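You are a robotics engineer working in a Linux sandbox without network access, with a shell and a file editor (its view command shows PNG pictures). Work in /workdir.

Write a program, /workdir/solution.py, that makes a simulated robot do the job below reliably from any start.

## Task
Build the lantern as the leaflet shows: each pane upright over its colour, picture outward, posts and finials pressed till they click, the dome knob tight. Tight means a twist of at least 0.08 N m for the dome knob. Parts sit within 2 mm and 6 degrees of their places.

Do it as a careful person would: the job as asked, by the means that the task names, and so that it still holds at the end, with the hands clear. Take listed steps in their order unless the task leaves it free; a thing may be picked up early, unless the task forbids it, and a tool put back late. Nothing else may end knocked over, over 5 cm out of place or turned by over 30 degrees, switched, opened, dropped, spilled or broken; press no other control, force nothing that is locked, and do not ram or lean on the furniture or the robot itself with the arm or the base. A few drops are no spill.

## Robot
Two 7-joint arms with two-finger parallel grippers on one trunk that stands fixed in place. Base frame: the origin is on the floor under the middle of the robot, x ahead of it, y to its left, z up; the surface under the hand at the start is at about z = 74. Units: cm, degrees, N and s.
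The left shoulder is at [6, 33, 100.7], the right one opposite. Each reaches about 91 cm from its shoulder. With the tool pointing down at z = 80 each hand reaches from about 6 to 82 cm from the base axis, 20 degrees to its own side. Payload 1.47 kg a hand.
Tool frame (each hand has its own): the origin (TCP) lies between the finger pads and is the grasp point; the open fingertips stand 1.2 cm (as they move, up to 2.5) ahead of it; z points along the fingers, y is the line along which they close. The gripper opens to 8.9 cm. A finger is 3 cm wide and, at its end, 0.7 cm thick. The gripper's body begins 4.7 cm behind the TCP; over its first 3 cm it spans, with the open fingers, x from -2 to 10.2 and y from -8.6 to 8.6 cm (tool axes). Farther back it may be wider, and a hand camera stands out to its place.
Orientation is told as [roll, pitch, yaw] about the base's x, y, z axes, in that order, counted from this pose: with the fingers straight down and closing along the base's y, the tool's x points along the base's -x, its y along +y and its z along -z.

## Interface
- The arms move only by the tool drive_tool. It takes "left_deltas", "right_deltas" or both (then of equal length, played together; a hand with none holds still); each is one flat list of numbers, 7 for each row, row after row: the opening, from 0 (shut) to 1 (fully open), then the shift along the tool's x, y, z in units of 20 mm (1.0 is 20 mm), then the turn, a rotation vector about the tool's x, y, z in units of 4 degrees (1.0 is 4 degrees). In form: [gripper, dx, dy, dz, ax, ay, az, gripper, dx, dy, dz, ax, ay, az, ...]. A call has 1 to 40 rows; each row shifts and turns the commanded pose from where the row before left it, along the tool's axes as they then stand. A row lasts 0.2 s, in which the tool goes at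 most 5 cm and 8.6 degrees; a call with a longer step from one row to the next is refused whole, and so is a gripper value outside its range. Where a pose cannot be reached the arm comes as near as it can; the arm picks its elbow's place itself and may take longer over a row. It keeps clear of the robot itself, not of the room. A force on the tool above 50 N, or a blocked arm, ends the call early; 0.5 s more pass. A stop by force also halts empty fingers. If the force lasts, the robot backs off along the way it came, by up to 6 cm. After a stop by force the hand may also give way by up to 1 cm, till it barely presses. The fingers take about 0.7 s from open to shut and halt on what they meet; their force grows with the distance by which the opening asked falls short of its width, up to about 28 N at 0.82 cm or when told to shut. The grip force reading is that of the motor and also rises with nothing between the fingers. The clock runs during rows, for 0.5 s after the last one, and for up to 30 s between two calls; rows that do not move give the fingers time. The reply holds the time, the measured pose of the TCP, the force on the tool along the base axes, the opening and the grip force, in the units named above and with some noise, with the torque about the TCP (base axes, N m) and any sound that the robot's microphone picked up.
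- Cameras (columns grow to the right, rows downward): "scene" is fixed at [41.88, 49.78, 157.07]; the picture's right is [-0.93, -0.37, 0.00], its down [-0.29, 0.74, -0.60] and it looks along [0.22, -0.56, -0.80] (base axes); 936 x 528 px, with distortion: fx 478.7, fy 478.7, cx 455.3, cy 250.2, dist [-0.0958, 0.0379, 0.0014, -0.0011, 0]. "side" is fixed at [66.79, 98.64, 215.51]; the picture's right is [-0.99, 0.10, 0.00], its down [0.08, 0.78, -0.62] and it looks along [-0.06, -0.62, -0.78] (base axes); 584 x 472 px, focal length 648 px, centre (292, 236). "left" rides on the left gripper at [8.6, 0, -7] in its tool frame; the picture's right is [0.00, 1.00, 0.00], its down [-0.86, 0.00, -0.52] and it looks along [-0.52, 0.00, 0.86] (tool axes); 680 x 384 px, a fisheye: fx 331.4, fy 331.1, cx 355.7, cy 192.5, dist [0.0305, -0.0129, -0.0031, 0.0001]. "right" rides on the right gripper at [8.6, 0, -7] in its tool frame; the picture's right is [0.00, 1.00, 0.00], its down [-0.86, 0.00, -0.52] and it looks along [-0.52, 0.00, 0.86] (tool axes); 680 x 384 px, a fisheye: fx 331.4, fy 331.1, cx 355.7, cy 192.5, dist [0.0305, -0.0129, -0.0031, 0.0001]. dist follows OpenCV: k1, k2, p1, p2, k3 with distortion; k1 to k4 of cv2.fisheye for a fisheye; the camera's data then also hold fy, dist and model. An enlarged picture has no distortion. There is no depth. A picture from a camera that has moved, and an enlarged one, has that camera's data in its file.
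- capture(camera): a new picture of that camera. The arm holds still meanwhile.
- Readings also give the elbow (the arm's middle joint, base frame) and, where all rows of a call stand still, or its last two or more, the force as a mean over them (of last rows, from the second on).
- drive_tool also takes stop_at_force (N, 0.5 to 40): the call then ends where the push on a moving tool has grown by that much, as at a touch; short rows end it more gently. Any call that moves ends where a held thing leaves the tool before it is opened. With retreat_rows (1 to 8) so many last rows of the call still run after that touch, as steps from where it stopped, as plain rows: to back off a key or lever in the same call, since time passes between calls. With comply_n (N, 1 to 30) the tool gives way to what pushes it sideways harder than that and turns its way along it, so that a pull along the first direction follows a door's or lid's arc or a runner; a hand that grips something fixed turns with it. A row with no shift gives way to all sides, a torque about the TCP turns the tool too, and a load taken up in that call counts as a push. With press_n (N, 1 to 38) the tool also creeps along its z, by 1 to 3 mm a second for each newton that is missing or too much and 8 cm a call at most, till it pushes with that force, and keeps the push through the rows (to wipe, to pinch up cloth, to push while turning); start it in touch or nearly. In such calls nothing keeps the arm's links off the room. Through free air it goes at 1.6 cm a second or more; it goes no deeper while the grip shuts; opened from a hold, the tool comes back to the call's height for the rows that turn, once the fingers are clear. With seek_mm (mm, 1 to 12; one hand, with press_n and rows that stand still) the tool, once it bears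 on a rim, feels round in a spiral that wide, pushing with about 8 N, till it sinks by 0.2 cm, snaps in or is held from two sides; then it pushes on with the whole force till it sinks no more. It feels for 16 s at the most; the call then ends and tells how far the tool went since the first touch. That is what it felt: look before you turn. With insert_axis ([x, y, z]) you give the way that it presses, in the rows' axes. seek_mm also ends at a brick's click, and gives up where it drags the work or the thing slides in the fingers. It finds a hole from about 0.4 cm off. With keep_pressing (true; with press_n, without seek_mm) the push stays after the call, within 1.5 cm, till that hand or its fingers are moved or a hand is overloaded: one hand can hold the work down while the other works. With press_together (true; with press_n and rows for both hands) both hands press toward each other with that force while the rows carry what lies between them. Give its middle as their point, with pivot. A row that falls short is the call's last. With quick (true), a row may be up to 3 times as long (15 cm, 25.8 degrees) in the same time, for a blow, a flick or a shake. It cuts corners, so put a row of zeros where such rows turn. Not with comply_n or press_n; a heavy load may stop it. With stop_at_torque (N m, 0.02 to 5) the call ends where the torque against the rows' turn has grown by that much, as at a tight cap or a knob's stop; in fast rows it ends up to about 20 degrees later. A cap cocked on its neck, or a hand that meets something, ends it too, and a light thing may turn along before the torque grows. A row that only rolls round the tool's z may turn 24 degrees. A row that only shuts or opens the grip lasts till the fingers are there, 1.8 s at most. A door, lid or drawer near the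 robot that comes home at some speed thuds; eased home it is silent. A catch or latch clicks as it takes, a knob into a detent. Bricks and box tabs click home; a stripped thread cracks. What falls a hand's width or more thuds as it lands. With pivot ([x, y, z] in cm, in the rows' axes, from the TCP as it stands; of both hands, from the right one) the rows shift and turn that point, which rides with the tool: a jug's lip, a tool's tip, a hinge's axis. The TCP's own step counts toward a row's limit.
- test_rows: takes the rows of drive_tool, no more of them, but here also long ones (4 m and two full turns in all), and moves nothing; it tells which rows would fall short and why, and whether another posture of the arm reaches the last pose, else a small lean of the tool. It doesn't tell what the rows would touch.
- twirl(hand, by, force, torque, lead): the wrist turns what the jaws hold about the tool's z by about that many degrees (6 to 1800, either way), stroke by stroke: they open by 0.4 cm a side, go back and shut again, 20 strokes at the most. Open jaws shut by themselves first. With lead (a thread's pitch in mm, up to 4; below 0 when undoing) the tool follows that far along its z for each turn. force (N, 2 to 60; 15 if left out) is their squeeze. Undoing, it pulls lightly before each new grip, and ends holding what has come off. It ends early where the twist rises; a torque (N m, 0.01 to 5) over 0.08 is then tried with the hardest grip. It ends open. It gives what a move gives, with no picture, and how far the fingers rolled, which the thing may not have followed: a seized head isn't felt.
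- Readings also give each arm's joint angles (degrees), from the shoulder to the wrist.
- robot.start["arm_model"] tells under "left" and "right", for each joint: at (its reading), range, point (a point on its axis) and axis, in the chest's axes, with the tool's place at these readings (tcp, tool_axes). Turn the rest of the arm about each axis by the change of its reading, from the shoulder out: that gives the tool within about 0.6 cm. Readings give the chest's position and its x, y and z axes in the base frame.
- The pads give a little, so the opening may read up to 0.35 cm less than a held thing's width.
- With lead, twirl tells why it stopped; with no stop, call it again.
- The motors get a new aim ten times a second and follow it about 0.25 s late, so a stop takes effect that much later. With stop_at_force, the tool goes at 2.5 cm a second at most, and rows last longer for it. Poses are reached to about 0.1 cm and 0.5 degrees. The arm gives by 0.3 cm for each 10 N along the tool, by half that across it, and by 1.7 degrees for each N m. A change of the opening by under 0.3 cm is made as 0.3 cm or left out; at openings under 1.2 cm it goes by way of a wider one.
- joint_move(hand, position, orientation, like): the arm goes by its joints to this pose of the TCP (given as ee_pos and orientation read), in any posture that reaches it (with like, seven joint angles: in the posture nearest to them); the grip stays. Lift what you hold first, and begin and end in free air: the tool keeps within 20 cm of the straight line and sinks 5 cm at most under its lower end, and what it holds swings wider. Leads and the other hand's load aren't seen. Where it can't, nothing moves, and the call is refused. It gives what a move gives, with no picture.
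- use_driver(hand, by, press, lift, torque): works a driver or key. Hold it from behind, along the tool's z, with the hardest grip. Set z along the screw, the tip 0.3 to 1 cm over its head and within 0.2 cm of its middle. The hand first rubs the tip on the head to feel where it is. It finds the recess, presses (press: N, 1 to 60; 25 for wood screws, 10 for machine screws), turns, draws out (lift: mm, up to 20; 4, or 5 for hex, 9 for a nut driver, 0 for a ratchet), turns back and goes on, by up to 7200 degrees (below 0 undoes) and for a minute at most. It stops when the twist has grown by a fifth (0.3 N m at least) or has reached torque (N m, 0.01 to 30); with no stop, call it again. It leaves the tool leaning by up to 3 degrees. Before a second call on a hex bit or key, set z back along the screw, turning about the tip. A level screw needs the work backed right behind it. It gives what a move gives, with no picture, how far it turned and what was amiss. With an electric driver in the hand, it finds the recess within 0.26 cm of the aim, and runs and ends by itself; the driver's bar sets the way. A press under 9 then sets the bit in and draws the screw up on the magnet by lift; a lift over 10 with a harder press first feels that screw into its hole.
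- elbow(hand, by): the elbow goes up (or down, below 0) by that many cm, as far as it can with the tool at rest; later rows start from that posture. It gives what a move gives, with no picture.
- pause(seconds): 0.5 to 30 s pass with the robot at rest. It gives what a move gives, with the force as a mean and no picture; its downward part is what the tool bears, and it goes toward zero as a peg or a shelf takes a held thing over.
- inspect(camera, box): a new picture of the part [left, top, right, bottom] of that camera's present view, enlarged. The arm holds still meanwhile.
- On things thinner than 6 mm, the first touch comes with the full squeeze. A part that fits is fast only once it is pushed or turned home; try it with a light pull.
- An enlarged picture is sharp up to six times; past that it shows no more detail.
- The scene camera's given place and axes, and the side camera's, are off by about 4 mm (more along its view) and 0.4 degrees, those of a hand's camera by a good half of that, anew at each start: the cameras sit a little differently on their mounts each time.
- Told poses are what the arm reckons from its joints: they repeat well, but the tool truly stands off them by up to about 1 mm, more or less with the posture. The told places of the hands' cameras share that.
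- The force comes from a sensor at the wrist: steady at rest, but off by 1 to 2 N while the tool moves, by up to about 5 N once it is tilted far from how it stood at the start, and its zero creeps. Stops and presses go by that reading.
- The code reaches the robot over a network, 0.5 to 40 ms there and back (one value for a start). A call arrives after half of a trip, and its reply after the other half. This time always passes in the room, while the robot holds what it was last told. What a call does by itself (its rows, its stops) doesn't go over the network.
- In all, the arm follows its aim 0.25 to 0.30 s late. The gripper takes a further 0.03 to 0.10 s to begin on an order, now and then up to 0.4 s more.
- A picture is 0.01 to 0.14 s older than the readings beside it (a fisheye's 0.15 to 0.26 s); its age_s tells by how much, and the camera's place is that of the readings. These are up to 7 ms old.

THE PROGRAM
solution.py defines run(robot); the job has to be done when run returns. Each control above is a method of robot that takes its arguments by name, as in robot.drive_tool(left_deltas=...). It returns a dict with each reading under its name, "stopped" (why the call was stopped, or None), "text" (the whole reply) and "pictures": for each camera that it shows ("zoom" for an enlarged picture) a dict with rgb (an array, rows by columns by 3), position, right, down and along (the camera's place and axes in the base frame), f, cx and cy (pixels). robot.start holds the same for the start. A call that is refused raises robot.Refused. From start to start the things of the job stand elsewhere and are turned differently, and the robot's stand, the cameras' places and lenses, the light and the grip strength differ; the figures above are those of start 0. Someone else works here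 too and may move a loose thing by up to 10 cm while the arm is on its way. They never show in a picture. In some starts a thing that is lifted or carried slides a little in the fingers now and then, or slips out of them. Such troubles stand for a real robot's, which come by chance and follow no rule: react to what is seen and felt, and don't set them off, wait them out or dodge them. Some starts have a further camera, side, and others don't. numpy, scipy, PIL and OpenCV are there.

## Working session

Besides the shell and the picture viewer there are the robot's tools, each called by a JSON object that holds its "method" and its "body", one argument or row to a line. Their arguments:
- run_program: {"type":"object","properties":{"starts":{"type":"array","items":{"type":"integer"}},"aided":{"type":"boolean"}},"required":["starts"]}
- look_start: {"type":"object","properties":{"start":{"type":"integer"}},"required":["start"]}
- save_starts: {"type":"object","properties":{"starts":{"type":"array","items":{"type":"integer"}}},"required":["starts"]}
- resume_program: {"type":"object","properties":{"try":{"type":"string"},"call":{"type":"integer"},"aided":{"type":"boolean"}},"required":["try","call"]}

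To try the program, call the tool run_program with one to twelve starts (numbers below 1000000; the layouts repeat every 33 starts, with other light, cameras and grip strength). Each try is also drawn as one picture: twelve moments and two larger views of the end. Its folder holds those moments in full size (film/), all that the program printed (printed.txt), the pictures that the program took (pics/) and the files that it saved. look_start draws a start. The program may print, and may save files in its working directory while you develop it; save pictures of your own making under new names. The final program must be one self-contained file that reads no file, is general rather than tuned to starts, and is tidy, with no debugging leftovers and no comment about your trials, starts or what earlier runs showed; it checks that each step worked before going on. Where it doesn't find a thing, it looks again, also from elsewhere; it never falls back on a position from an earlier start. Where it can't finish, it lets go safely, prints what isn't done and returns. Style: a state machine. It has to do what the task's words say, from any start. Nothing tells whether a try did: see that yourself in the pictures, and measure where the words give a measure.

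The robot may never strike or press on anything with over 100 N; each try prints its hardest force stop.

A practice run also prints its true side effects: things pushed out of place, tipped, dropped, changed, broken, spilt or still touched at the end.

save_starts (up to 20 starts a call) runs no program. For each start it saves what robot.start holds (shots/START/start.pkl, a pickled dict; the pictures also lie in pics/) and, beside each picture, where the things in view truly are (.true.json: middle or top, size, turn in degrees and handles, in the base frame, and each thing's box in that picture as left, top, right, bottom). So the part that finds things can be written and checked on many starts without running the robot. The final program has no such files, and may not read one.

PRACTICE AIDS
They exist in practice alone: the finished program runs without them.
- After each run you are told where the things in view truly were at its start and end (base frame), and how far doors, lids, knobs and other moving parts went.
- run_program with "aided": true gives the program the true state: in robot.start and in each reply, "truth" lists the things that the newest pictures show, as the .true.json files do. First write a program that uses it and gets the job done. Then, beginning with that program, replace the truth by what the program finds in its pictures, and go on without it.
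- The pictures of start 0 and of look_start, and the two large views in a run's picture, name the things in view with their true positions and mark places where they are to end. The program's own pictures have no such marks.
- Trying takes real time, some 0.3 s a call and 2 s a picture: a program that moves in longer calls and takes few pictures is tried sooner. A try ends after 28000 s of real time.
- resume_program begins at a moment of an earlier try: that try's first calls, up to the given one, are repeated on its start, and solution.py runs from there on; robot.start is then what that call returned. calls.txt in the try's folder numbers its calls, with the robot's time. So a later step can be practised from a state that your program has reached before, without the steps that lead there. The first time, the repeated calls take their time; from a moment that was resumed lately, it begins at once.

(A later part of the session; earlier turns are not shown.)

View /workdir/view/scenes_a.png

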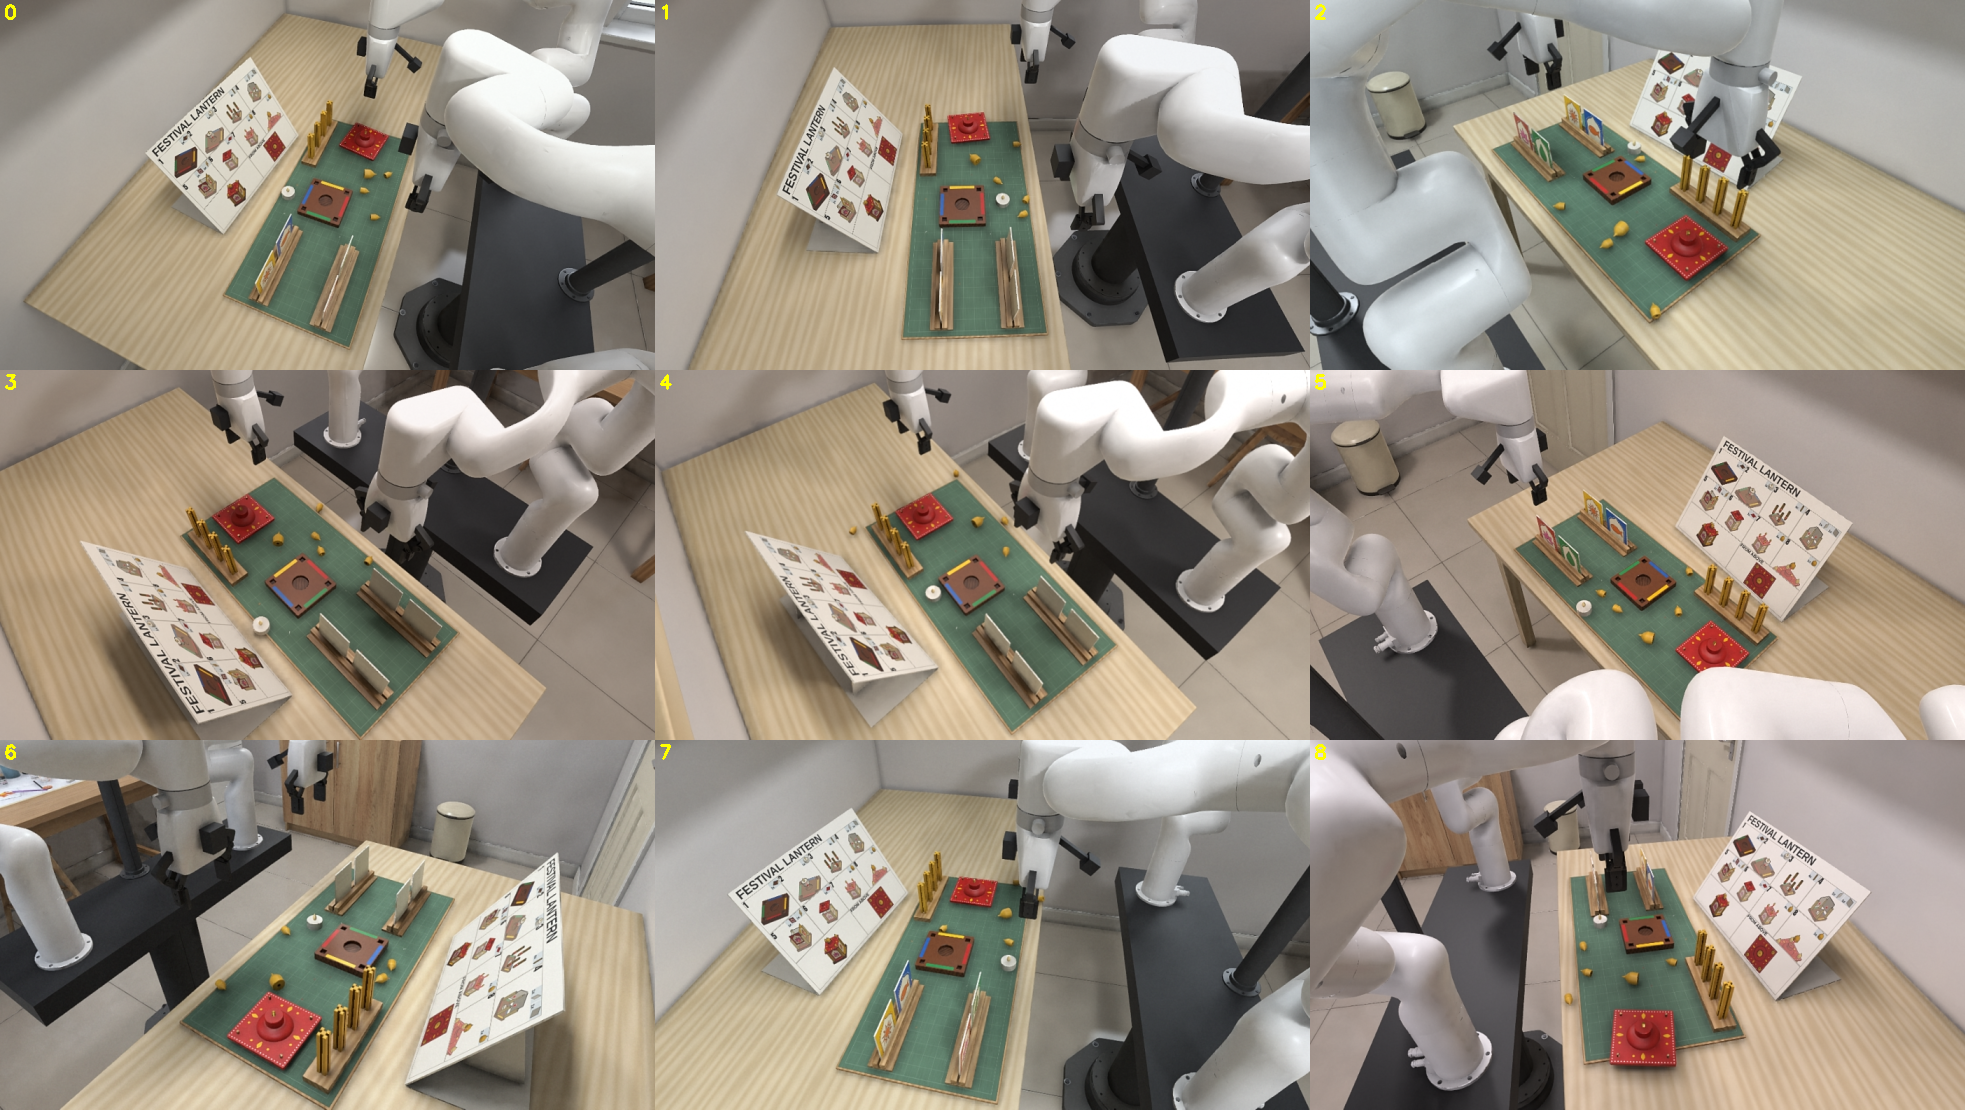

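```bash
cd /workdir; cat > dev/truth.py <<'EOF'
import json, glob
def truth(s):
    out={}
    for f in sorted(glob.glob(f'/workdir/shots/{s}/pics/*.true.json')):
        for t in json.load(open(f))['things']:
            out[(t['name'],tuple(t['centre']))]=t
    return sorted(out.values(),key=lambda t:(t['name'],t['centre'][1]))
EOF
python3 - <<'EOF'
import sys; sys.path.insert(0,'dev')
from truth import truth
names=set()
for s in range(33):
    T=truth(s)
    names|={t['name'] for t in T}
print(names)
for n in sorted(names):
    if n in ('grooved post',): continue
    print(n)
    if n in ('corner finial',):
        for s in range(33):
            print('  ',s,' | '.join(f"{t['centre']} y{t['yaw']:.0f} t{t['tilt']}" for t in truth(s) if t['name']==n))
    else:
        print('  ',' | '.join(f"{s}:{t['centre']} y{t['yaw']:.0f} t{t['tilt']}".replace(', ',',') for s in range(33) for t in truth(s) if t['name']==n))
        print('  ',{tuple(t['size']) for s in range(33) for t in truth(s) if t['name']==n})
EOF
```

```text
{'lantern base', 'post rack', 'front pane rack', 'lantern roof', 'corner finial', 'yellow pane', 'battery tea light', 'blue pane', 'green pane', 'dome knob', 'grooved post', 'red pane'}
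battery tea light
   0:[70.2,2.1,76.6] y146 t0 | 1:[52.8,4.6,76.6] y-69 t0 | 2:[65.9,3.5,76.6] y-121 t0 | 3:[67.6,3.1,76.6] y-74 t0 | 4:[63.4,-7.4,76.6] y-178 t0 | 5:[42.2,9.6,76.6] y-21 t0 | 6:[51.7,5.0,76.6] y-178 t0 | 7:[47.9,6.2,76.6] y19 t0 | 8:[37.7,3.0,76.6] y6 t0 | 9:[47.5,1.2,76.6] y81 t0 | 10:[62.1,4.4,76.6] y-72 t0 | 11:[45.7,0.3,76.6] y8 t0 | 12:[40.5,-11.5,76.6] y-81 t0 | 13:[47.5,-15.3,76.6] y77 t0 | 14:[44.2,6.2,76.6] y-163 t0 | 15:[47.8,0.2,76.6] y-64 t0 | 16:[64.3,10.3,76.6] y87 t0 | 17:[49.5,-20.8,76.6] y-141 t0 | 18:[28.8,-23.9,76.3] y79 t19 | 19:[62.3,17.7,76.6] y-169 t0 | 20:[37.5,1.8,76.6] y161 t0 | 21:[47.6,-4.1,76.6] y-112 t0 | 22:[61.5,3.1,76.6] y92 t0 | 23:[53.1,-13.9,76.6] y133 t0 | 24:[40.4,-12.2,76.6] y122 t0 | 25:[72.9,-6.2,76.6] y32 t0 | 26:[75.9,-0.7,76.6] y87 t0 | 27:[34.9,-30.7,76.6] y-171 t0 | 28:[45.7,-11.8,76.6] y-45 t0 | 29:[45.3,-7.1,76.6] y147 t0 | 30:[72.5,4.0,76.6] y-116 t0 | 31:[40.7,3.9,76.6] y-174 t0 | 32:[71.8,6.0,76.6] y-87 t0
   {(3.8, 3.8, 3.7)}
blue pane
   0:[63.8,17.3,80.3] y-90 t2 | 1:[68.8,22.3,80.3] y-90 t2 | 2:[58.8,12.3,80.3] y-90 t2 | 3:[58.8,17.3,80.3] y-90 t2 | 4:[58.8,12.3,80.3] y-90 t2 | 5:[63.8,22.3,80.3] y-90 t2 | 6:[68.8,17.3,80.3] y-90 t2 | 7:[68.8,22.3,80.3] y-90 t2 | 8:[53.8,12.3,80.3] y-90 t2 | 9:[63.8,17.3,80.3] y-90 t2 | 10:[53.8,17.3,80.3] y-90 t2 | 11:[63.8,12.3,80.3] y-90 t2 | 12:[63.8,17.3,80.3] y-90 t2 | 13:[68.8,12.3,80.3] y-90 t2 | 14:[58.8,27.3,80.3] y-90 t2 | 15:[68.8,12.3,80.3] y-90 t2 | 16:[58.8,22.3,80.3] y-90 t2 | 17:[68.8,7.3,80.3] y-90 t2 | 18:[53.8,12.3,80.3] y-90 t2 | 19:[68.8,17.3,80.3] y-90 t2 | 20:[58.8,22.3,80.3] y-90 t2 | 21:[63.8,7.3,80.3] y-90 t2 | 22:[53.8,17.3,80.3] y-90 t2 | 23:[68.8,7.3,80.3] y-90 t2 | 24:[63.8,12.3,80.3] y-90 t2 | 25:[63.8,12.3,80.3] y-90 t2 | 26:[68.8,17.3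,80.3] y-90 t2 | 27:[53.8,12.3,80.3] y-90 t2 | 28:[63.8,12.3,80.3] y-90 t2 | 29:[68.8,12.3,80.3] y-90 t2 | 30:[63.8,22.3,80.3] y-90 t2 | 31:[63.8,7.3,80.3] y-90 t2 | 32:[63.8,12.3,80.3] y-90 t2
   {(8.5, 0.3, 9.9)}
corner finial
   0 [41.5, -28.9, 75.7] y-20 t90 | [44.6, -15.6, 75.7] y-38 t90 | [49.6, -7.0, 75.7] y98 t90 | [44.3, 0.5, 75.7] y-69 t90
   1 [46.3, -16.4, 75.7] y89 t90 | [53.4, -2.0, 75.7] y48 t90 | [45.9, 4.0, 75.7] y-30 t90 | [47.8, 9.3, 75.7] y-66 t90
   2 [37.0, -37.0, 75.7] y-28 t90 | [39.2, -19.2, 75.7] y85 t90 | [37.6, -3.1, 75.7] y49 t90 | [63.7, -1.2, 75.7] y61 t90
   3 [33.9, -14.3, 74.9] y117 t88 | [41.5, -6.9, 75.7] y2 t90 | [43.6, -3.2, 75.7] y-21 t90 | [36.4, 7.4, 75.7] y102 t90
   4 [34.4, -39.5, 75.4] y-122 t0 | [70.7, -38.8, 74.9] y-57 t90 | [33.8, -15.0, 74.9] y166 t90 | [40.8, -6.3, 75.7] y-42 t90
   5 [59.6, -6.3, 75.7] y-38 t90 | [71.0, 1.0, 75.7] y-31 t90 | [48.5, 3.7, 75.7] y15 t90 | [48.4, 10.9, 75.7] y17 t90
   6 [46.6, -22.3, 75.7] y75 t90 | [73.1, -4.1, 75.7] y-24 t90 | [47.8, -1.2, 75.7] y66 t90 | [73.6, 0.7, 75.7] y20 t90
   7 [49.6, -27.6, 75.7] y101 t90 | [42.3, -22.0, 74.7] y94 t116 | [66.9, -2.9, 75.7] y-20 t90 | [49.0, -1.2, 75.7] y69 t90
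   8 [28.0, -22.3, 74.9] y-172 t90 | [52.9, -15.3, 75.7] y55 t90 | [32.3, -15.1, 75.7] y58 t90 | [32.4, -6.4, 75.7] y9 t90
   9 [44.4, -31.2, 75.7] y-61 t90 | [61.7, -15.7, 75.7] y-47 t90 | [41.6, -10.5, 75.7] y28 t90 | [42.9, -3.1, 75.7] y60 t90
   10 [30.4, -11.4, 75.7] y-60 t90 | [53.0, -10.8, 75.7] y39 t90 | [41.3, -8.4, 75.7] y44 t90 | [32.5, 10.0, 75.7] y-34 t90
   11 [40.6, -37.3, 75.7] y11 t90 | [46.0, -37.0, 75.7] y100 t90 | [41.7, -15.5, 75.7] y-3 t90 | [75.9, 0.6, 74.9] y-74 t94
   12 [42.6, -27.5, 75.7] y95 t90 | [64.2, -11.0, 75.7] y-69 t90 | [45.0, -7.6, 75.7] y104 t90 | [40.8, 0.0, 75.7] y2 t90
   13 [49.8, -39.2, 74.9] y-94 t90 | [42.2, -22.6, 74.9] y-4 t90 | [45.5, -2.8, 75.7] y28 t90 | [53.6, -1.0, 75.7] y79 t90
   14 [34.9, -17.0, 75.7] y83 t90 | [37.9, 3.8, 75.7] y12 t90 | [33.1, 13.3, 74.9] y136 t90 | [36.9, 16.6, 75.7] y-35 t90
   15 [47.4, -30.4, 75.7] y105 t90 | [54.9, -10.4, 75.7] y98 t90 | [49.9, -9.8, 75.7] y-21 t90 | [75.5, -6.0, 75.7] y-30 t90
   16 [36.8, -24.2, 75.7] y-24 t90 | [42.2, -3.5, 75.7] y90 t90 | [70.0, 0.9, 74.9] y24 t90 | [43.2, 5.6, 75.7] y101 t90
   17 [49.0, -27.5, 75.7] y-18 t90 | [49.8, -14.9, 75.7] y23 t90 | [46.0, -8.1, 75.7] y-33 t90 | [49.9, -5.3, 75.7] y81 t90
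   18 [31.9, -30.6, 75.7] y-1 t90 | [32.5, -12.8, 75.7] y-9 t90 | [32.4, -2.5, 75.7] y-59 t90 | [35.3, 2.2, 75.7] y48 t90
   19 [45.6, -31.0, 75.7] y17 t90 | [45.6, -20.5, 75.7] y1 t90 | [66.2, -13.3, 75.7] y101 t90 | [54.9, -1.3, 75.7] y90 t90
   20 [34.7, -31.9, 74.7] y18 t116 | [39.4, -18.3, 75.7] y-14 t90 | [31.7, -11.5, 74.9] y143 t90 | [53.5, -3.4, 75.7] y104 t90
   21 [40.4, -25.6, 75.7] y-70 t90 | [60.3, -23.1, 75.7] y4 t90 | [45.2, -10.0, 75.7] y92 t90 | [37.9, -5.6, 74.9] y-143 t90
   22 [33.8, -35.1, 74.9] y44 t90 | [34.7, -9.9, 75.7] y-6 t90 | [28.8, -5.5, 75.0] y-88 t87 | [36.0, -3.3, 75.7] y19 t90
   23 [43.1, -32.9, 74.7] y-151 t116 | [46.1, -17.2, 75.7] y51 t90 | [72.9, -17.1, 75.7] y81 t90 | [76.5, -7.4, 75.7] y109 t90
   24 [42.1, -30.8, 75.7] y56 t90 | [45.3, -26.0, 75.7] y-50 t90 | [48.7, -12.5, 75.7] y85 t90 | [41.0, 14.7, 75.7] y107 t90
   25 [41.1, -33.1, 75.7] y91 t90 | [41.0, -13.3, 75.7] y-28 t90 | [39.4, -6.3, 75.2] y138 t70 | [70.5, 5.7, 75.7] y-32 t90
   26 [47.1, -8.7, 75.7] y84 t90 | [52.4, -2.7, 75.7] y95 t90 | [47.4, -1.6, 75.7] y-71 t90 | [50.7, 2.5, 75.7] y91 t90
   27 [37.0, -39.3, 74.9] y-108 t90 | [27.3, -17.7, 74.9] y119 t90 | [32.4, -10.3, 75.7] y-59 t90 | [62.2, 0.0, 75.7] y58 t90
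   28 [44.5, -27.2, 75.7] y12 t90 | [41.4, -21.7, 75.7] y78 t90 | [49.1, -6.4, 75.7] y-41 t90 | [46.4, 1.5, 75.7] y47 t90
   29 [46.4, -36.8, 75.7] y-2 t90 | [53.3, -10.9, 75.7] y-60 t90 | [50.5, -2.5, 75.7] y101 t90 | [43.2, 12.9, 75.4] y180 t0
   30 [42.6, -26.0, 75.7] y-19 t90 | [43.1, -4.3, 75.7] y45 t90 | [50.3, -1.9, 75.7] y-26 t90 | [40.6, 1.0, 75.7] y38 t90
   31 [62.3, -24.5, 75.7] y55 t90 | [37.4, -18.4, 74.9] y134 t90 | [69.6, -17.8, 75.7] y-9 t90 | [40.3, -7.1, 75.7] y78 t90
   32 [38.6, -15.1, 74.9] y156 t94 | [70.0, -10.9, 75.7] y-9 t90 | [45.7, -7.2, 75.7] y74 t90 | [42.2, -3.4, 75.7] y20 t90
dome knob
   0:[49.8,-13.2,76.2] y-72 t90 | 1:[60.4,-10.7,76.2] y-143 t90 | 2:[43.4,-18.4,76.2] y-74 t90 | 3:[49.2,-13.3,76.2] y-44 t90 | 4:[40.3,-19.1,76.2] y-87 t90 | 5:[48.0,-6.9,76.2] y29 t90 | 6:[55.0,-15.6,76.2] y-121 t90 | 7:[51.6,-11.3,76.2] y125 t90 | 8:[42.2,-19.1,76.2] y-113 t90 | 9:[50.1,-16.2,76.2] y-124 t90 | 10:[47.2,-10.6,76.2] y134 t90 | 11:[48.4,-18.8,76.2] y165 t90 | 12:[55.1,-15.1,76.2] y25 t90 | 13:[55.2,-19.5,76.2] y109 t90 | 14:[40.4,-4.7,76.2] y24 t90 | 15:[58.6,-20.1,76.2] y-82 t90 | 16:[46.7,-9.1,76.2] y-94 t90 | 17:[60.0,-23.4,76.2] y175 t90 | 18:[39.7,-18.2,76.2] y135 t90 | 19:[60.8,-14.2,76.2] y-82 t90 | 20:[52.0,-8.2,76.2] y156 t90 | 21:[56.0,-23.3,76.2] y-143 t90 | 22:[41.9,-10.3,76.2] y100 t90 | 23:[58.0,-22.5,76.7] y-90 t0 | 24:[52.8,-19.5,76.2] y159 t90 | 25:[49.3,-16.7,76.2] y75 t90 | 26:[51.3,-16.6,76.2] y23 t90 | 27:[47.4,-19.7,76.2] y13 t90 | 28:[57.0,-20.0,76.2] y-91 t90 | 29:[55.8,-19.4,76.2] y22 t90 | 30:[50.2,-8.1,76.2] y-130 t90 | 31:[47.0,-24.4,76.2] y-87 t90 | 32:[46.5,-25.7,76.2] y-175 t90
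   {(2.8, 2.8, 3.8)}
front pane rack
   1:[53.0,27.5,75.9] y-90 t0 | 2:[43.0,17.5,75.9] y-90 t0 | 3:[43.0,22.5,75.9] y-90 t0 | 5:[48.0,27.5,75.9] y-90 t0 | 6:[53.0,22.5,75.9] y-90 t0 | 7:[53.0,27.5,75.9] y-90 t0 | 8:[38.0,17.5,75.9] y-90 t0 | 9:[48.0,22.5,75.9] y-90 t0 | 10:[38.0,22.5,75.9] y-90 t0 | 11:[48.0,17.5,75.9] y-90 t0 | 12:[48.0,22.5,75.9] y-90 t0 | 13:[53.0,17.5,75.9] y-90 t0 | 14:[43.0,32.5,75.9] y-90 t0 | 15:[53.0,17.5,75.9] y-90 t0 | 16:[43.0,27.5,75.9] y-90 t0 | 17:[53.0,12.5,75.9] y-90 t0 | 18:[38.0,17.5,75.9] y-90 t0 | 19:[53.0,22.5,75.9] y-90 t0 | 20:[43.0,27.5,75.9] y-90 t0 | 21:[48.0,12.5,75.9] y-90 t0 | 23:[53.0,12.5,75.9] y-90 t0 | 24:[48.0,17.5,75.9] y-90 t0 | 25:[48.0,17.5,75.9] y-90 t0 | 26:[53.0,22.5,75.9] y-90 t0 | 28:[48.0,17.5,75.9] y-90 t0 | 29:[53.0,17.5,75.9] y-90 t0 | 30:[48.0,27.5,75.9] y-90 t0 | 31:[48.0,12.5,75.9] y-90 t0 | 32:[48.0,17.5,75.9] y-90 t0
   {(21.6, 5.2, 2.2)}
green pane
   0:[47.8,17.3,80.3] y-90 t2 | 1:[52.8,22.3,80.3] y-90 t2 | 2:[42.8,12.3,80.3] y-90 t2 | 3:[42.8,17.3,80.3] y-90 t2 | 4:[42.8,12.3,80.3] y-90 t2 | 5:[47.8,22.3,80.3] y-90 t2 | 6:[52.8,17.3,80.3] y-90 t2 | 7:[52.8,22.3,80.3] y-90 t2 | 8:[37.8,12.3,80.3] y-90 t2 | 9:[47.8,17.3,80.3] y-90 t2 | 10:[37.8,17.3,80.3] y-90 t2 | 11:[47.8,12.3,80.3] y-90 t2 | 12:[47.8,17.3,80.3] y-90 t2 | 13:[52.8,12.3,80.3] y-90 t2 | 14:[42.8,27.3,80.3] y-90 t2 | 15:[52.8,12.3,80.3] y-90 t2 | 16:[42.8,22.3,80.3] y-90 t2 | 17:[52.8,7.3,80.3] y-90 t2 | 18:[37.8,12.3,80.3] y-90 t2 | 19:[52.8,17.3,80.3] y-90 t2 | 20:[42.8,22.3,80.3] y-90 t2 | 21:[47.8,7.3,80.3] y-90 t2 | 22:[37.8,17.3,80.3] y-90 t2 | 23:[52.8,7.3,80.3] y-90 t2 | 24:[47.8,12.3,80.3] y-90 t2 | 25:[47.8,12.3,80.3] y-90 t2 | 26:[52.8,17.3,80.3] y-90 t2 | 27:[37.8,12.3,80.3] y-90 t2 | 28:[47.8,12.3,80.3] y-90 t2 | 29:[52.8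,12.3,80.3] y-90 t2 | 30:[47.8,22.3,80.3] y-90 t2 | 31:[47.8,7.3,80.3] y-90 t2 | 32:[47.8,12.3,80.3] y-90 t2
   {(8.5, 0.3, 9.9)}
lantern base
   22:[49.0,1.0,75.8] y-90 t0 | 27:[49.0,-4.0,75.8] y-90 t0
   {(12.4, 12.4, 2.0)}
lantern roof
   0:[55.6,-25.9,77.6] y-99 t0 | 1:[61.8,-24.0,77.6] y97 t0 | 2:[52.0,-30.2,77.6] y-90 t0 | 3:[52.0,-25.2,77.6] y-90 t0 | 4:[52.0,-30.2,77.6] y-90 t0 | 5:[57.0,-20.2,77.6] y-90 t0 | 6:[62.0,-25.2,77.6] y-90 t0 | 7:[62.0,-20.2,77.6] y-90 t0 | 8:[42.2,-34.8,77.6] y-102 t0 | 9:[57.0,-25.2,77.6] y-90 t0 | 10:[44.9,-23.2,77.6] y61 t0 | 11:[57.0,-30.2,77.6] y-90 t0 | 12:[55.6,-28.9,77.6] y88 t0 | 13:[59.5,-35.5,77.6] y-88 t0 | 14:[50.4,-8.6,77.6] y-4 t0 | 15:[62.0,-30.2,77.6] y-90 t0 | 16:[51.0,-22.0,77.6] y155 t0 | 17:[59.5,-39.4,77.6] y-96 t0 | 18:[44.8,-34.6,77.6] y17 t0 | 19:[62.0,-25.2,77.6] y-90 t0 | 20:[52.0,-20.2,77.6] y-90 t0 | 21:[55.4,-37.5,77.6] y-25 t0 | 22:[47.0,-25.2,77.6] y-90 t0 | 23:[56.2,-36.6,77.6] y33 t0 | 24:[57.0,-30.2,77.6] y-90 t0 | 25:[50.1,-26.7,77.6] y95 t0 | 26:[62.0,-25.2,77.6] y-90 t0 | 27:[47.2,-31.9,77.6] y-90 t0 | 28:[54.3,-34.8,77.6] y79 t0 | 29:[57.7,-33.1,77.6] y118 t0 | 30:[55.7,-24.7,77.6] y58 t0 | 31:[56.2,-36.6,77.6] y-80 t0 | 32:[57.0,-30.2,77.6] y-90 t0
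   {(12.4, 12.4, 5.6)}
post rack
   0:[69.0,-20.5,75.5] y-90 t0 | 4:[64.0,-25.5,75.5] y-90 t0
   {(20.8, 4.8, 1.5)}
red pane
   0:[47.8,27.7,80.3] y-90 t2 | 1:[52.8,32.7,80.3] y-90 t2 | 2:[42.8,22.7,80.3] y-90 t2 | 3:[42.8,27.7,80.3] y-90 t2 | 4:[42.8,22.7,80.3] y-90 t2 | 5:[47.8,32.7,80.3] y-90 t2 | 6:[52.8,27.7,80.3] y-90 t2 | 7:[52.8,32.7,80.3] y-90 t2 | 8:[37.8,22.7,80.3] y-90 t2 | 9:[47.8,27.7,80.3] y-90 t2 | 10:[37.8,27.7,80.3] y-90 t2 | 11:[47.8,22.7,80.3] y-90 t2 | 12:[47.8,27.7,80.3] y-90 t2 | 13:[52.8,22.7,80.3] y-90 t2 | 14:[42.8,37.7,80.3] y-90 t2 | 15:[52.8,22.7,80.3] y-90 t2 | 16:[42.8,32.7,80.3] y-90 t2 | 17:[52.8,17.7,80.3] y-90 t2 | 18:[37.8,22.7,80.3] y-90 t2 | 19:[52.8,27.7,80.3] y-90 t2 | 20:[42.8,32.7,80.3] y-90 t2 | 21:[47.8,17.7,80.3] y-90 t2 | 22:[37.8,27.7,80.3] y-90 t2 | 23:[52.8,17.7,80.3] y-90 t2 | 24:[47.8,22.7,80.3] y-90 t2 | 25:[47.8,22.7,80.3] y-90 t2 | 26:[52.8,27.7,80.3] y-90 t2 | 27:[37.8,22.7,80.3] y-90 t2 | 28:[47.8,22.7,80.3] y-90 t2 | 29:[52.8,22.7,80.3] y-90 t2 | 30:[47.8,32.7,80.3] y-90 t2 | 31:[47.8,17.7,80.3] y-90 t2 | 32:[47.8,22.7,80.3] y-90 t2
   {(8.5, 0.3, 9.9)}
yellow pane
   0:[63.8,27.7,80.3] y-90 t2 | 1:[68.8,32.7,80.3] y-90 t2 | 2:[58.8,22.7,80.3] y-90 t2 | 3:[58.8,27.7,80.3] y-90 t2 | 4:[58.8,22.7,80.3] y-90 t2 | 5:[63.8,32.7,80.3] y-90 t2 | 6:[68.8,27.7,80.3] y-90 t2 | 7:[68.8,32.7,80.3] y-90 t2 | 8:[53.8,22.7,80.3] y-90 t2 | 9:[63.8,27.7,80.3] y-90 t2 | 10:[53.8,27.7,80.3] y-90 t2 | 11:[63.8,22.7,80.3] y-90 t2 | 12:[63.8,27.7,80.3] y-90 t2 | 13:[68.8,22.7,80.3] y-90 t2 | 14:[58.8,37.7,80.3] y-90 t2 | 15:[68.8,22.7,80.3] y-90 t2 | 16:[58.8,32.7,80.3] y-90 t2 | 17:[68.8,17.7,80.3] y-90 t2 | 18:[53.8,22.7,80.3] y-90 t2 | 19:[68.8,27.7,80.3] y-90 t2 | 20:[58.8,32.7,80.3] y-90 t2 | 21:[63.8,17.7,80.3] y-90 t2 | 22:[53.8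,27.7,80.3] y-90 t2 | 23:[68.8,17.7,80.3] y-90 t2 | 24:[63.8,22.7,80.3] y-90 t2 | 25:[63.8,22.7,80.3] y-90 t2 | 26:[68.8,27.7,80.3] y-90 t2 | 27:[53.8,22.7,80.3] y-90 t2 | 28:[63.8,22.7,80.3] y-90 t2 | 29:[68.8,22.7,80.3] y-90 t2 | 30:[63.8,32.7,80.3] y-90 t2 | 31:[63.8,17.7,80.3] y-90 t2 | 32:[63.8,22.7,80.3] y-90 t2
   {(8.5, 0.3, 9.9)}
```

```bash
cd /workdir; cat > solution.py <<'EOF'
import numpy as np, cv2, pickle
from scipy.spatial.transform import Rotation as Rot
R0=np.diag([-1.,1,-1])
def rot(o): return Rot.from_euler('xyz',o,degrees=True).as_matrix()@R0
def goto(robot,st,hand,p,R,g=1.0):
    p0=np.array(st[hand+'_ee_pos']);Ra=rot(st[hand+'_orientation'])
    rv=Rot.from_matrix(Ra.T@R).as_rotvec()
    n=int(max(1,np.ceil(np.linalg.norm(p-p0)/3),np.ceil(np.degrees(np.linalg.norm(rv))/7)))
    rows=[];Rc=Ra
    for i in range(n):
        rows+= [g]+list(Rc.T@((p-p0)/n)/2)+list(np.degrees(rv)/n/4)
        Rc=Rc@Rot.from_rotvec(rv/n).as_matrix()
    return robot.drive_tool(**{hand+'_deltas':[float(x) for x in rows]})
def run(robot):
    st=robot.start
    print([k for k in dir(robot) if not k.startswith('_')])
    print(st.get('truth'))
    r=robot.inspect(camera='scene',box=[510,80,810,370]); print(r['text']); print({k:v for k,v in r['pictures']['zoom'].items() if k!='rgb'}, r['pictures']['zoom']['rgb'].shape)
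    st=goto(robot,st,'left',np.array([64,5,104.]),rot([0,-25,0]))
    print(st['text'], list(st['pictures']))
    r=robot.capture(camera='left'); print(r['text'])
    for box in ([150,0,560,300],[200,20,360,150],[340,20,500,150],[200,130,360,260],[340,130,500,260]):
        r=robot.inspect(camera='left',box=box);print({k:v for k,v in r['pictures']['zoom'].items() if k!='rgb'}, r['pictures']['zoom']['rgb'].shape, r['t'])
EOF
```

```text
(no output)
```

{"method": "run_program", "body": {
  "starts": [5],
  "aided": true
}}

```text
start 5: the program crashed; ended at 3 s after 4 calls; force stops 0; side effects: none; picture: runs/003_start5/film.png
truly, at the start (base frame, cm): battery tea light middle [42.2, 9.6, 76.6], turned -21.0 degrees; blue pane middle [63.8, 22.3, 80.3], turned -90.0 degrees; green pane middle [47.8, 22.3, 80.3], turned -90.0 degrees; yellow pane middle [63.8, 32.7, 80.3], turned -90.0 degrees; red pane middle [47.8, 32.7, 80.3], turned -90.0 degrees; lantern roof middle [57.0, -20.2, 77.6], turned -90.0 degrees; grooved post middle [69.0, -7.7, 80.8], turned -90.0 degrees; grooved post middle [69.0, -12.9, 80.8], turned -90.0 degrees; grooved post middle [69.0, -18.1, 80.8], turned -90.0 degrees; grooved post middle [69.0, -23.3, 80.8], turned -90.0 degrees; corner finial middle [71.0, 1.0, 75.7], turned -31.0 degrees; corner finial middle [48.4, 10.9, 75.7], turned 17.0 degrees; corner finial middle [48.5, 3.7, 75.7], turned 15.0 degrees; corner finial middle [59.6, -6.3, 75.7], turned -38.0 degrees; dome knob middle [48.0, -6.9, 76.2], turned 29.0 degrees; front pane rack middle [48.0, 27.5, 75.9], turned -90.0 degrees
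truly, at the end (base frame, cm): battery tea light middle [42.2, 9.6, 76.6], turned -21.0 degrees; blue pane middle [63.8, 22.3, 80.3], turned -90.0 degrees; green pane middle [47.8, 22.3, 80.3], turned -90.0 degrees; yellow pane middle [63.8, 32.7, 80.3], turned -90.0 degrees; red pane middle [47.8, 32.7, 80.3], turned -90.0 degrees; lantern roof middle [57.0, -20.2, 77.6], turned -90.0 degrees; grooved post middle [69.0, -7.7, 80.8], turned -90.0 degrees; grooved post middle [69.0, -12.9, 80.8], turned -90.0 degrees; grooved post middle [69.0, -18.1, 80.8], turned -90.0 degrees; grooved post middle [69.0, -23.3, 80.8], turned -90.0 degrees; corner finial middle [71.0, 1.0, 75.7], turned -31.0 degrees; corner finial middle [48.4, 10.9, 75.7], turned 17.0 degrees; corner finial middle [48.5, 3.7, 75.7], turned 15.0 degrees; corner finial middle [59.6, -6.3, 75.7], turned -38.0 degrees; dome knob middle [48.0, -6.9, 76.2], turned 29.0 degrees; lantern base middle [59.0, 6.0, 75.8], turned -90.0 degrees
lt': 0, 'foot_top_z': [75.4, 86.3]}, {'name': 'corner finial', 'centre': [71.0, 1.0, 75.7], 'size': [1.8, 1.8, 2.8], 'yaw': -31.0, 'tilt': 90, 'foot_top_z': [74.6, 76.8]}, {'name': 'corner finial', 'centre': [48.4, 10.9, 75.7], 'size': [1.8, 1.8, 2.8], 'yaw': 17.0, 'tilt': 90, 'foot_top_z': [74.6, 76.8]}, {'name': 'corner finial', 'centre': [48.5, 3.7, 75.7], 'size': [1.8, 1.8, 2.8], 'yaw': 15.0, 'tilt': 90, 'foot_top_z': [74.6, 76.8]}, {'name': 'corner finial', 'centre': [59.6, -6.3, 75.7], 'size': [1.8, 1.8, 2.8], 'yaw': -38.0, 'tilt': 90, 'foot_top_z': [74.6, 76.8]}, {'name': 'dome knob', 'centre': [48.0, -6.9, 76.2], 'size': [2.8, 2.8, 3.8], 'yaw': 29.0, 'tilt': 90, 'foot_top_z': [74.4, 77.9]}, {'name': 'front pane rack', 'centre': [48.0, 27.5, 75.9], 'size': [21.6,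 5.2, 2.2], 'yaw': -90.0, 'tilt': 0, 'foot_top_z': [74.8, 77.0]}]
1.76 times; it has an f, cx and cy of its own
{'position': array([  4.21, -50.4 , 174.03]), 'right': array([ 0.7503, -0.6611,  0.    ]), 'down': array([-0.4827, -0.5479, -0.6832]), 'along': array([ 0.4517,  0.5126, -0.7302]), 'f': 1192.7, 'cx': 97.4, 'cy': 309.5, 'age_s': 0.051} (526, 936, 3)
t: 2.8
left_ee_pos: [64.03, 4.9, 104.06]
left_orientation: [-0.2, -25.0, 0.2]
left_force: [0.6, -0.7, 0.4]
left_ft_torque: [0.1, 0.09, 0.04]
left_finger_gap: 8.89
left_gripper_force: 0.1
left_joint angles: [38.8, 16.5, -11.2, 92.4, -11.2, 49.7, -145.5]
left_elbow: [16.98, 25.49, 127.31]
right_ee_pos: [45.83, -65.84, 103.54]
right_orientation: [-0.1, -0.1, 0.0]
right_force: [0.1, -0.2, 0.2]
right_ft_torque: [0.02, 0.0, -0.01]
right_finger_gap: 8.89
right_gripper_force: 0.0
right_joint angles: [-11.7, 8.2, -30.1, 97.0, 4.3, 75.8, 137.5]
right_elbow: [14.02, -37.31, 129.09]
left joints allow a turn about the tool's z of: [30.0, -350.0]
chest position: [0.01, 0.01, 100.69]
chest axes: [[1.0, 0.0, 0.0], [0.0, 1.0, 0.0], [0.0, 0.0, 1.0]] []
taken
Traceback (most recent call last):
  File "solution.py", line 23, in run
    r=robot.inspect(camera='left',box=box);print({k:v for k,v in r['pictures']['zoom'].items() if k!='rgb'}, r['pictures']['zoom']['rgb'].shape, r['t'])
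                                                                                                                                                 ~^^^^^
KeyError: 't'
```

```bash
cd /workdir; ls -R runs; cat runs/003_start5/calls.txt; head -c 1500 runs/003_start5/printed.txt
```

```text
runs:
003_start5

runs/003_start5:
calls.txt
film
film.png
pics
printed.txt
solution.py

runs/003_start5/film:
00_0s.png
01_0s.png
02_0s.png
03_0s.png
04_0s.png
05_0s.png
06_3s.png
07_3s.png
08_3s.png
09_3s.png
10_3s.png
11_3s.png

runs/003_start5/pics:
000_left.json
000_left.png
000_right.json
000_right.png
000_scene.json
000_scene.png
000_side.json
000_side.png
001_zoom.json
001_zoom.png
003_left.json
003_left.png
004_zoom.json
004_zoom.png
1 0.1 s inspect
2 2.8 s drive_tool
3 2.8 s capture
4 2.9 s inspect
['Refused', 'start']
[{'name': 'battery tea light', 'centre': [42.2, 9.6, 76.6], 'size': [3.8, 3.8, 3.7], 'yaw': -21.0, 'tilt': 0, 'foot_top_z': [74.8, 78.5]}, {'name': 'blue pane', 'centre': [63.8, 22.3, 80.3], 'size': [8.5, 0.3, 9.9], 'yaw': -90.0, 'tilt': 2, 'foot_top_z': [75.4, 85.3]}, {'name': 'green pane', 'centre': [47.8, 22.3, 80.3], 'size': [8.5, 0.3, 9.9], 'yaw': -90.0, 'tilt': 2, 'foot_top_z': [75.4, 85.3]}, {'name': 'yellow pane', 'centre': [63.8, 32.7, 80.3], 'size': [8.5, 0.3, 9.9], 'yaw': -90.0, 'tilt': 2, 'foot_top_z': [75.4, 85.3]}, {'name': 'red pane', 'centre': [47.8, 32.7, 80.3], 'size': [8.5, 0.3, 9.9], 'yaw': -90.0, 'tilt': 2, 'foot_top_z': [75.4, 85.3]}, {'name': 'lantern roof', 'centre': [57.0, -20.2, 77.6], 'size': [12.4, 12.4, 5.6], 'yaw': -90.0, 'tilt': 0, 'foot_top_z': [74.8, 80.4]}, {'name': 'grooved post', 'centre': [69.0, -7.7, 80.8], 'size': [1.6, 1.6, 10.9], 'yaw': -90.0, 'tilt': 0, 'foot_top_z': [75.4, 86.3]}, {'name': 'grooved post', 'centre': [69.0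, -12.9, 80.8], 'size': [1.6, 1.6, 10.9], 'yaw': -90.0, 'tilt': 0, 'foot_top_z': [75.4, 86.3]}, {'name': 'grooved post', 'centre': [69.0, -18.1, 80.8], 'size': [1.6, 1.6, 10.9], 'yaw': -90.0, 'tilt': 0, 'foot_top_z': [75.4, 86.3]}, {'name': 'grooved post', 'centre': [69.0, -23.3, 80.8], 'size': [1.6, 1.6, 10.9], 'yaw': -90.0, 'tilt': 0, 'foot_top_z': [75.4, 86.3]}, {'name': 'corner finial', 'centre': [71.0, 1.0, 75.7], 'size': [1.8, 1.8, 2.8], 'yaw': -31.0, 'tilt': 90, 'foot_top_z': [74.6, 76.8]},
```

View /workdir/runs/003_start5/pics/001_zoom.png

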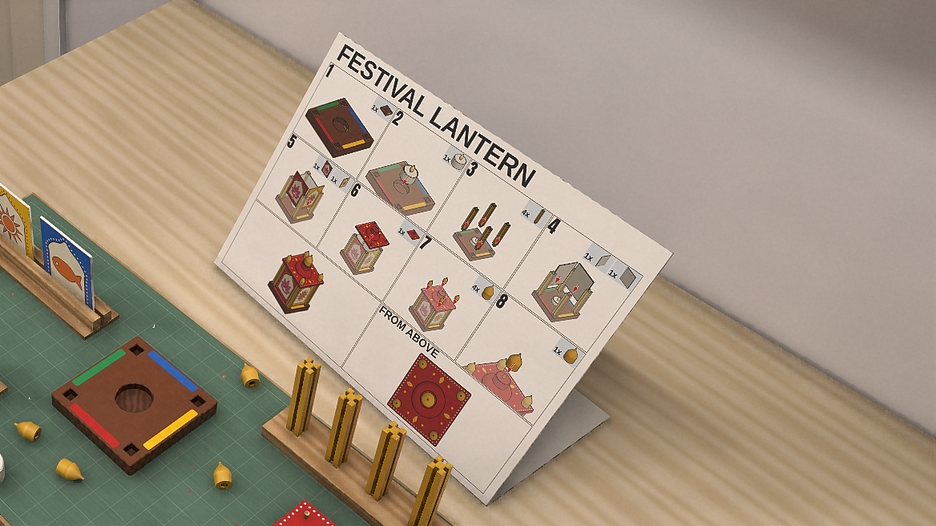

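View /workdir/runs/003_start5/pics/004_zoom.png

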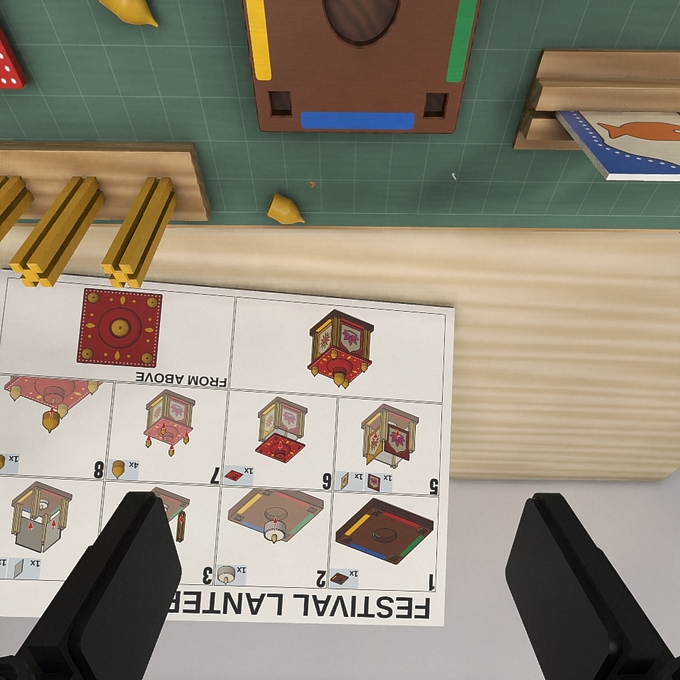

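View /workdir/runs/003_start5/pics/003_left.png

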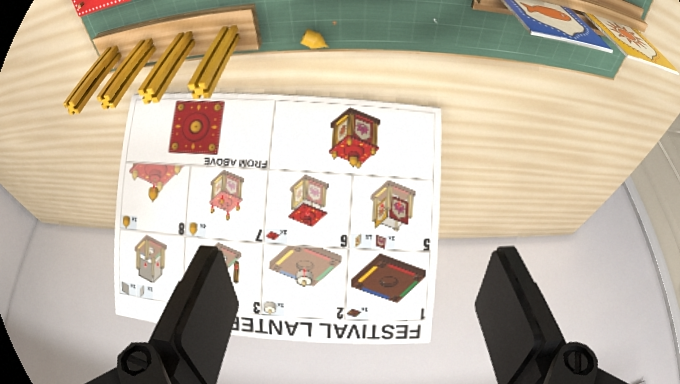

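View /workdir/runs/003_start5/film.png

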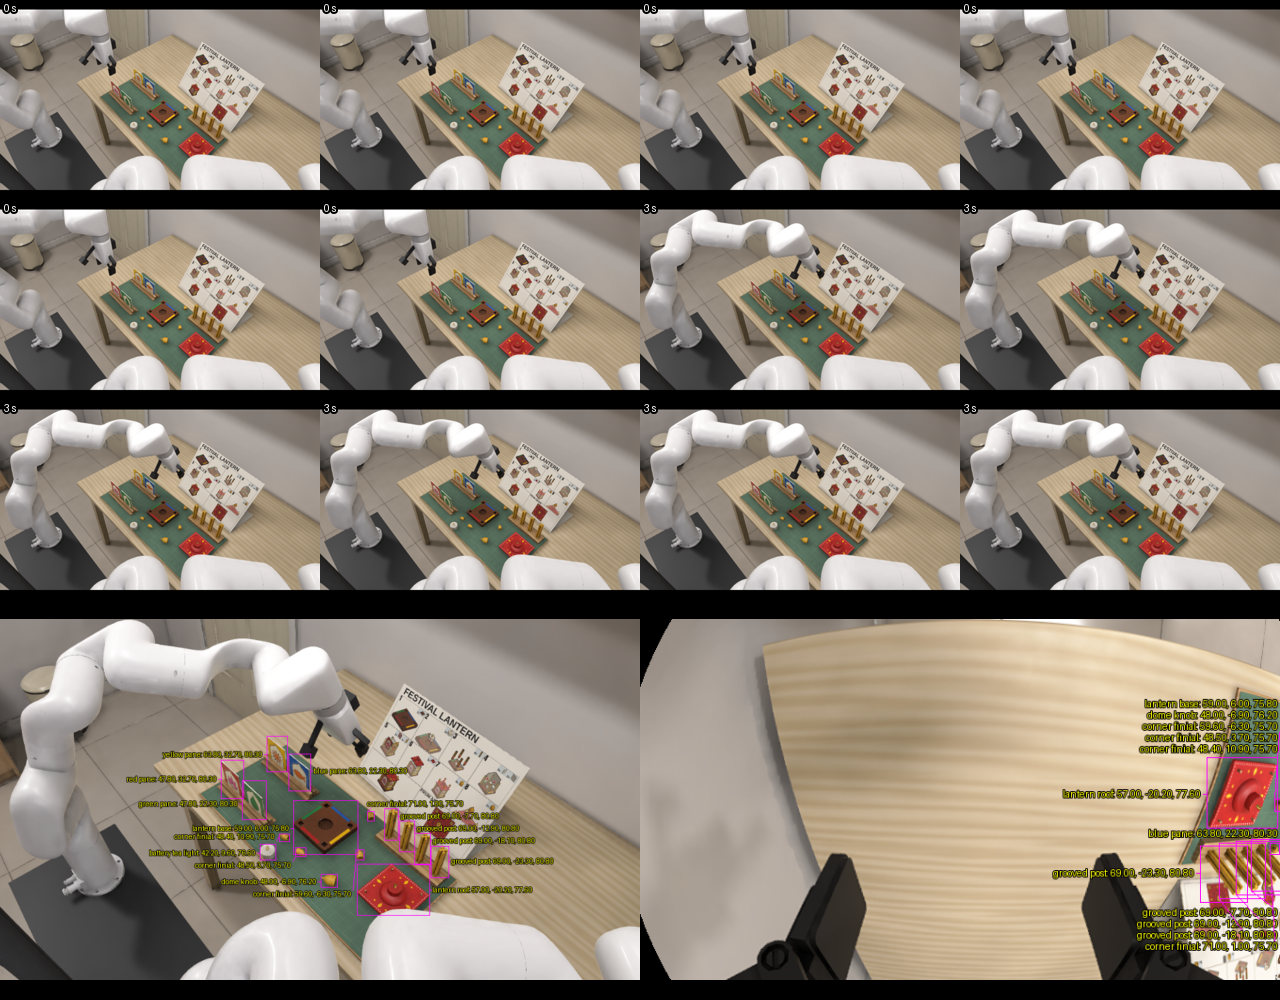

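```bash
cd /workdir; cat runs/003_start5/pics/004_zoom.json; echo; cat > dev/lib0.py <<'EOF'
import numpy as np, cv2, pickle
from scipy.spatial.transform import Rotation as Rot
R0=np.diag([-1.,1,-1])
def rot(o): return Rot.from_euler('xyz',o,degrees=True).as_matrix()@R0
def goto(robot,st,hand,p,R,g=1.0,**kw):
    p=np.array(p,float)
    p0=np.array(st[hand+'_ee_pos']);Ra=rot(st[hand+'_orientation'])
    rv=Rot.from_matrix(Ra.T@R).as_rotvec()
    n=int(max(1,np.ceil(np.linalg.norm(p-p0)/3),np.ceil(np.degrees(np.linalg.norm(rv))/7)))
    rows=[];Rc=Ra
    for i in range(n):
        rows+= [g]+list(Rc.T@((p-p0)/n)/2)+list(np.degrees(rv)/n/4)
        Rc=Rc@Rot.from_rotvec(rv/n).as_matrix()
    return robot.drive_tool(**{hand+'_deltas':[float(x) for x in rows]},**kw)
def campose(st,hand):
    p=np.array(st[hand+'_ee_pos']);R=rot(st[hand+'_orientation'])
    C=np.array([[0,1,0],[-0.8556,0,-0.5177],[-0.5177,0,0.8556]])
    return p+R@np.array([8.6,0,-7]), C@R.T
def fish(st,hand,P):
    c,M=campose(st,hand); q=M@(np.array(P,float)-c)
    r=np.hypot(q[0],q[1]); th=np.arctan2(r,q[2]); k=[0.0305,-0.0129,-0.0031,0.0001]
    td=th*(1+k[0]*th**2+k[1]*th**4+k[2]*th**6+k[3]*th**8)
    return np.array([355.7+331.4*td*q[0]/r,192.5+331.1*td*q[1]/r]), np.linalg.norm(q)
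def zoom(robot,st,hand,P,size):
    uv,d=fish(st,hand,P); h=331*size/2/d
    box=[max(0,uv[0]-h),max(0,uv[1]-h),min(680,uv[0]+h),min(384,uv[1]+h)]
    r=robot.inspect(camera=hand,box=[int(round(b)) for b in box])
    z=r['pictures']['zoom']; print('zoom',P,[int(b) for b in box],r['text'],z['f'],z['cx'],z['cy'],z['rgb'].shape)
    return z
EOF
cat dev/lib0.py > solution.py; cat >> solution.py <<'EOF'
def run(robot):
    st=robot.start
    r=robot.inspect(camera='scene',box=[530,95,630,195]);print(r['text'])
    r=robot.inspect(camera='scene',box=[620,125,740,235])
    r=robot.inspect(camera='scene',box=[550,180,720,290])
    st=goto(robot,st,'left',np.array([64,5,104.]),rot([0,-25,0]))
    for box in ([270,90,440,240],[110,90,280,240]):
        r=robot.inspect(camera='left',box=box)
    st=goto(robot,st,'left',np.array([55,6,90.]),rot([0,0,0]))
    zoom(robot,st,'left',[59,6,76.8],16)
    zoom(robot,st,'left',[48.4,10.9,75.7],5)
    zoom(robot,st,'left',[48.5,3.7,75.7],5)
    zoom(robot,st,'left',[59.6,-6.3,75.7],5)
    zoom(robot,st,'left',[48,-6.9,76],6)
    zoom(robot,st,'left',[69,-7.7,81],14)
    zoom(robot,st,'left',[63.8,22,81],16)
    st=goto(robot,st,'left',np.array([40,9,86.]),rot([0,0,0]))
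    zoom(robot,st,'left',[42.2,9.6,76.6],6)
    zoom(robot,st,'left',[48.4,10.9,75.7],5)
    zoom(robot,st,'left',[48.5,3.7,75.7],5)
    zoom(robot,st,'left',[48,-6.9,76],6)
    zoom(robot,st,'left',[48,22.3,80],16)
    st=goto(robot,st,'left',np.array([42,22,104.]),rot([0,0,0]))
    st=goto(robot,st,'right',np.array([54,-20,95.]),rot([0,0,0]))
    zoom(robot,st,'right',[57,-20.2,77],18)
    zoom(robot,st,'right',[57,-20.2,79],6)
    zoom(robot,st,'right',[52,-25.2,76],5)
    st=goto(robot,st,'right',np.array([67,-15,95.]),rot([0,0,0]))
    zoom(robot,st,'right',[69,-12.9,86],4)
    zoom(robot,st,'right',[69,-12.9,76.3],6)
    robot.capture(camera='right')
EOF
```

```text
{"position": [53.2, 4.94, 106.9], "right": [-0.0015, 1.0, -0.0026], "down": [0.556, 0.003, 0.8312], "along": [0.8312, -0.0002, -0.556], "f": 420.5, "cx": 341.5, "cy": 418.8, "age_s": 0.255}
```

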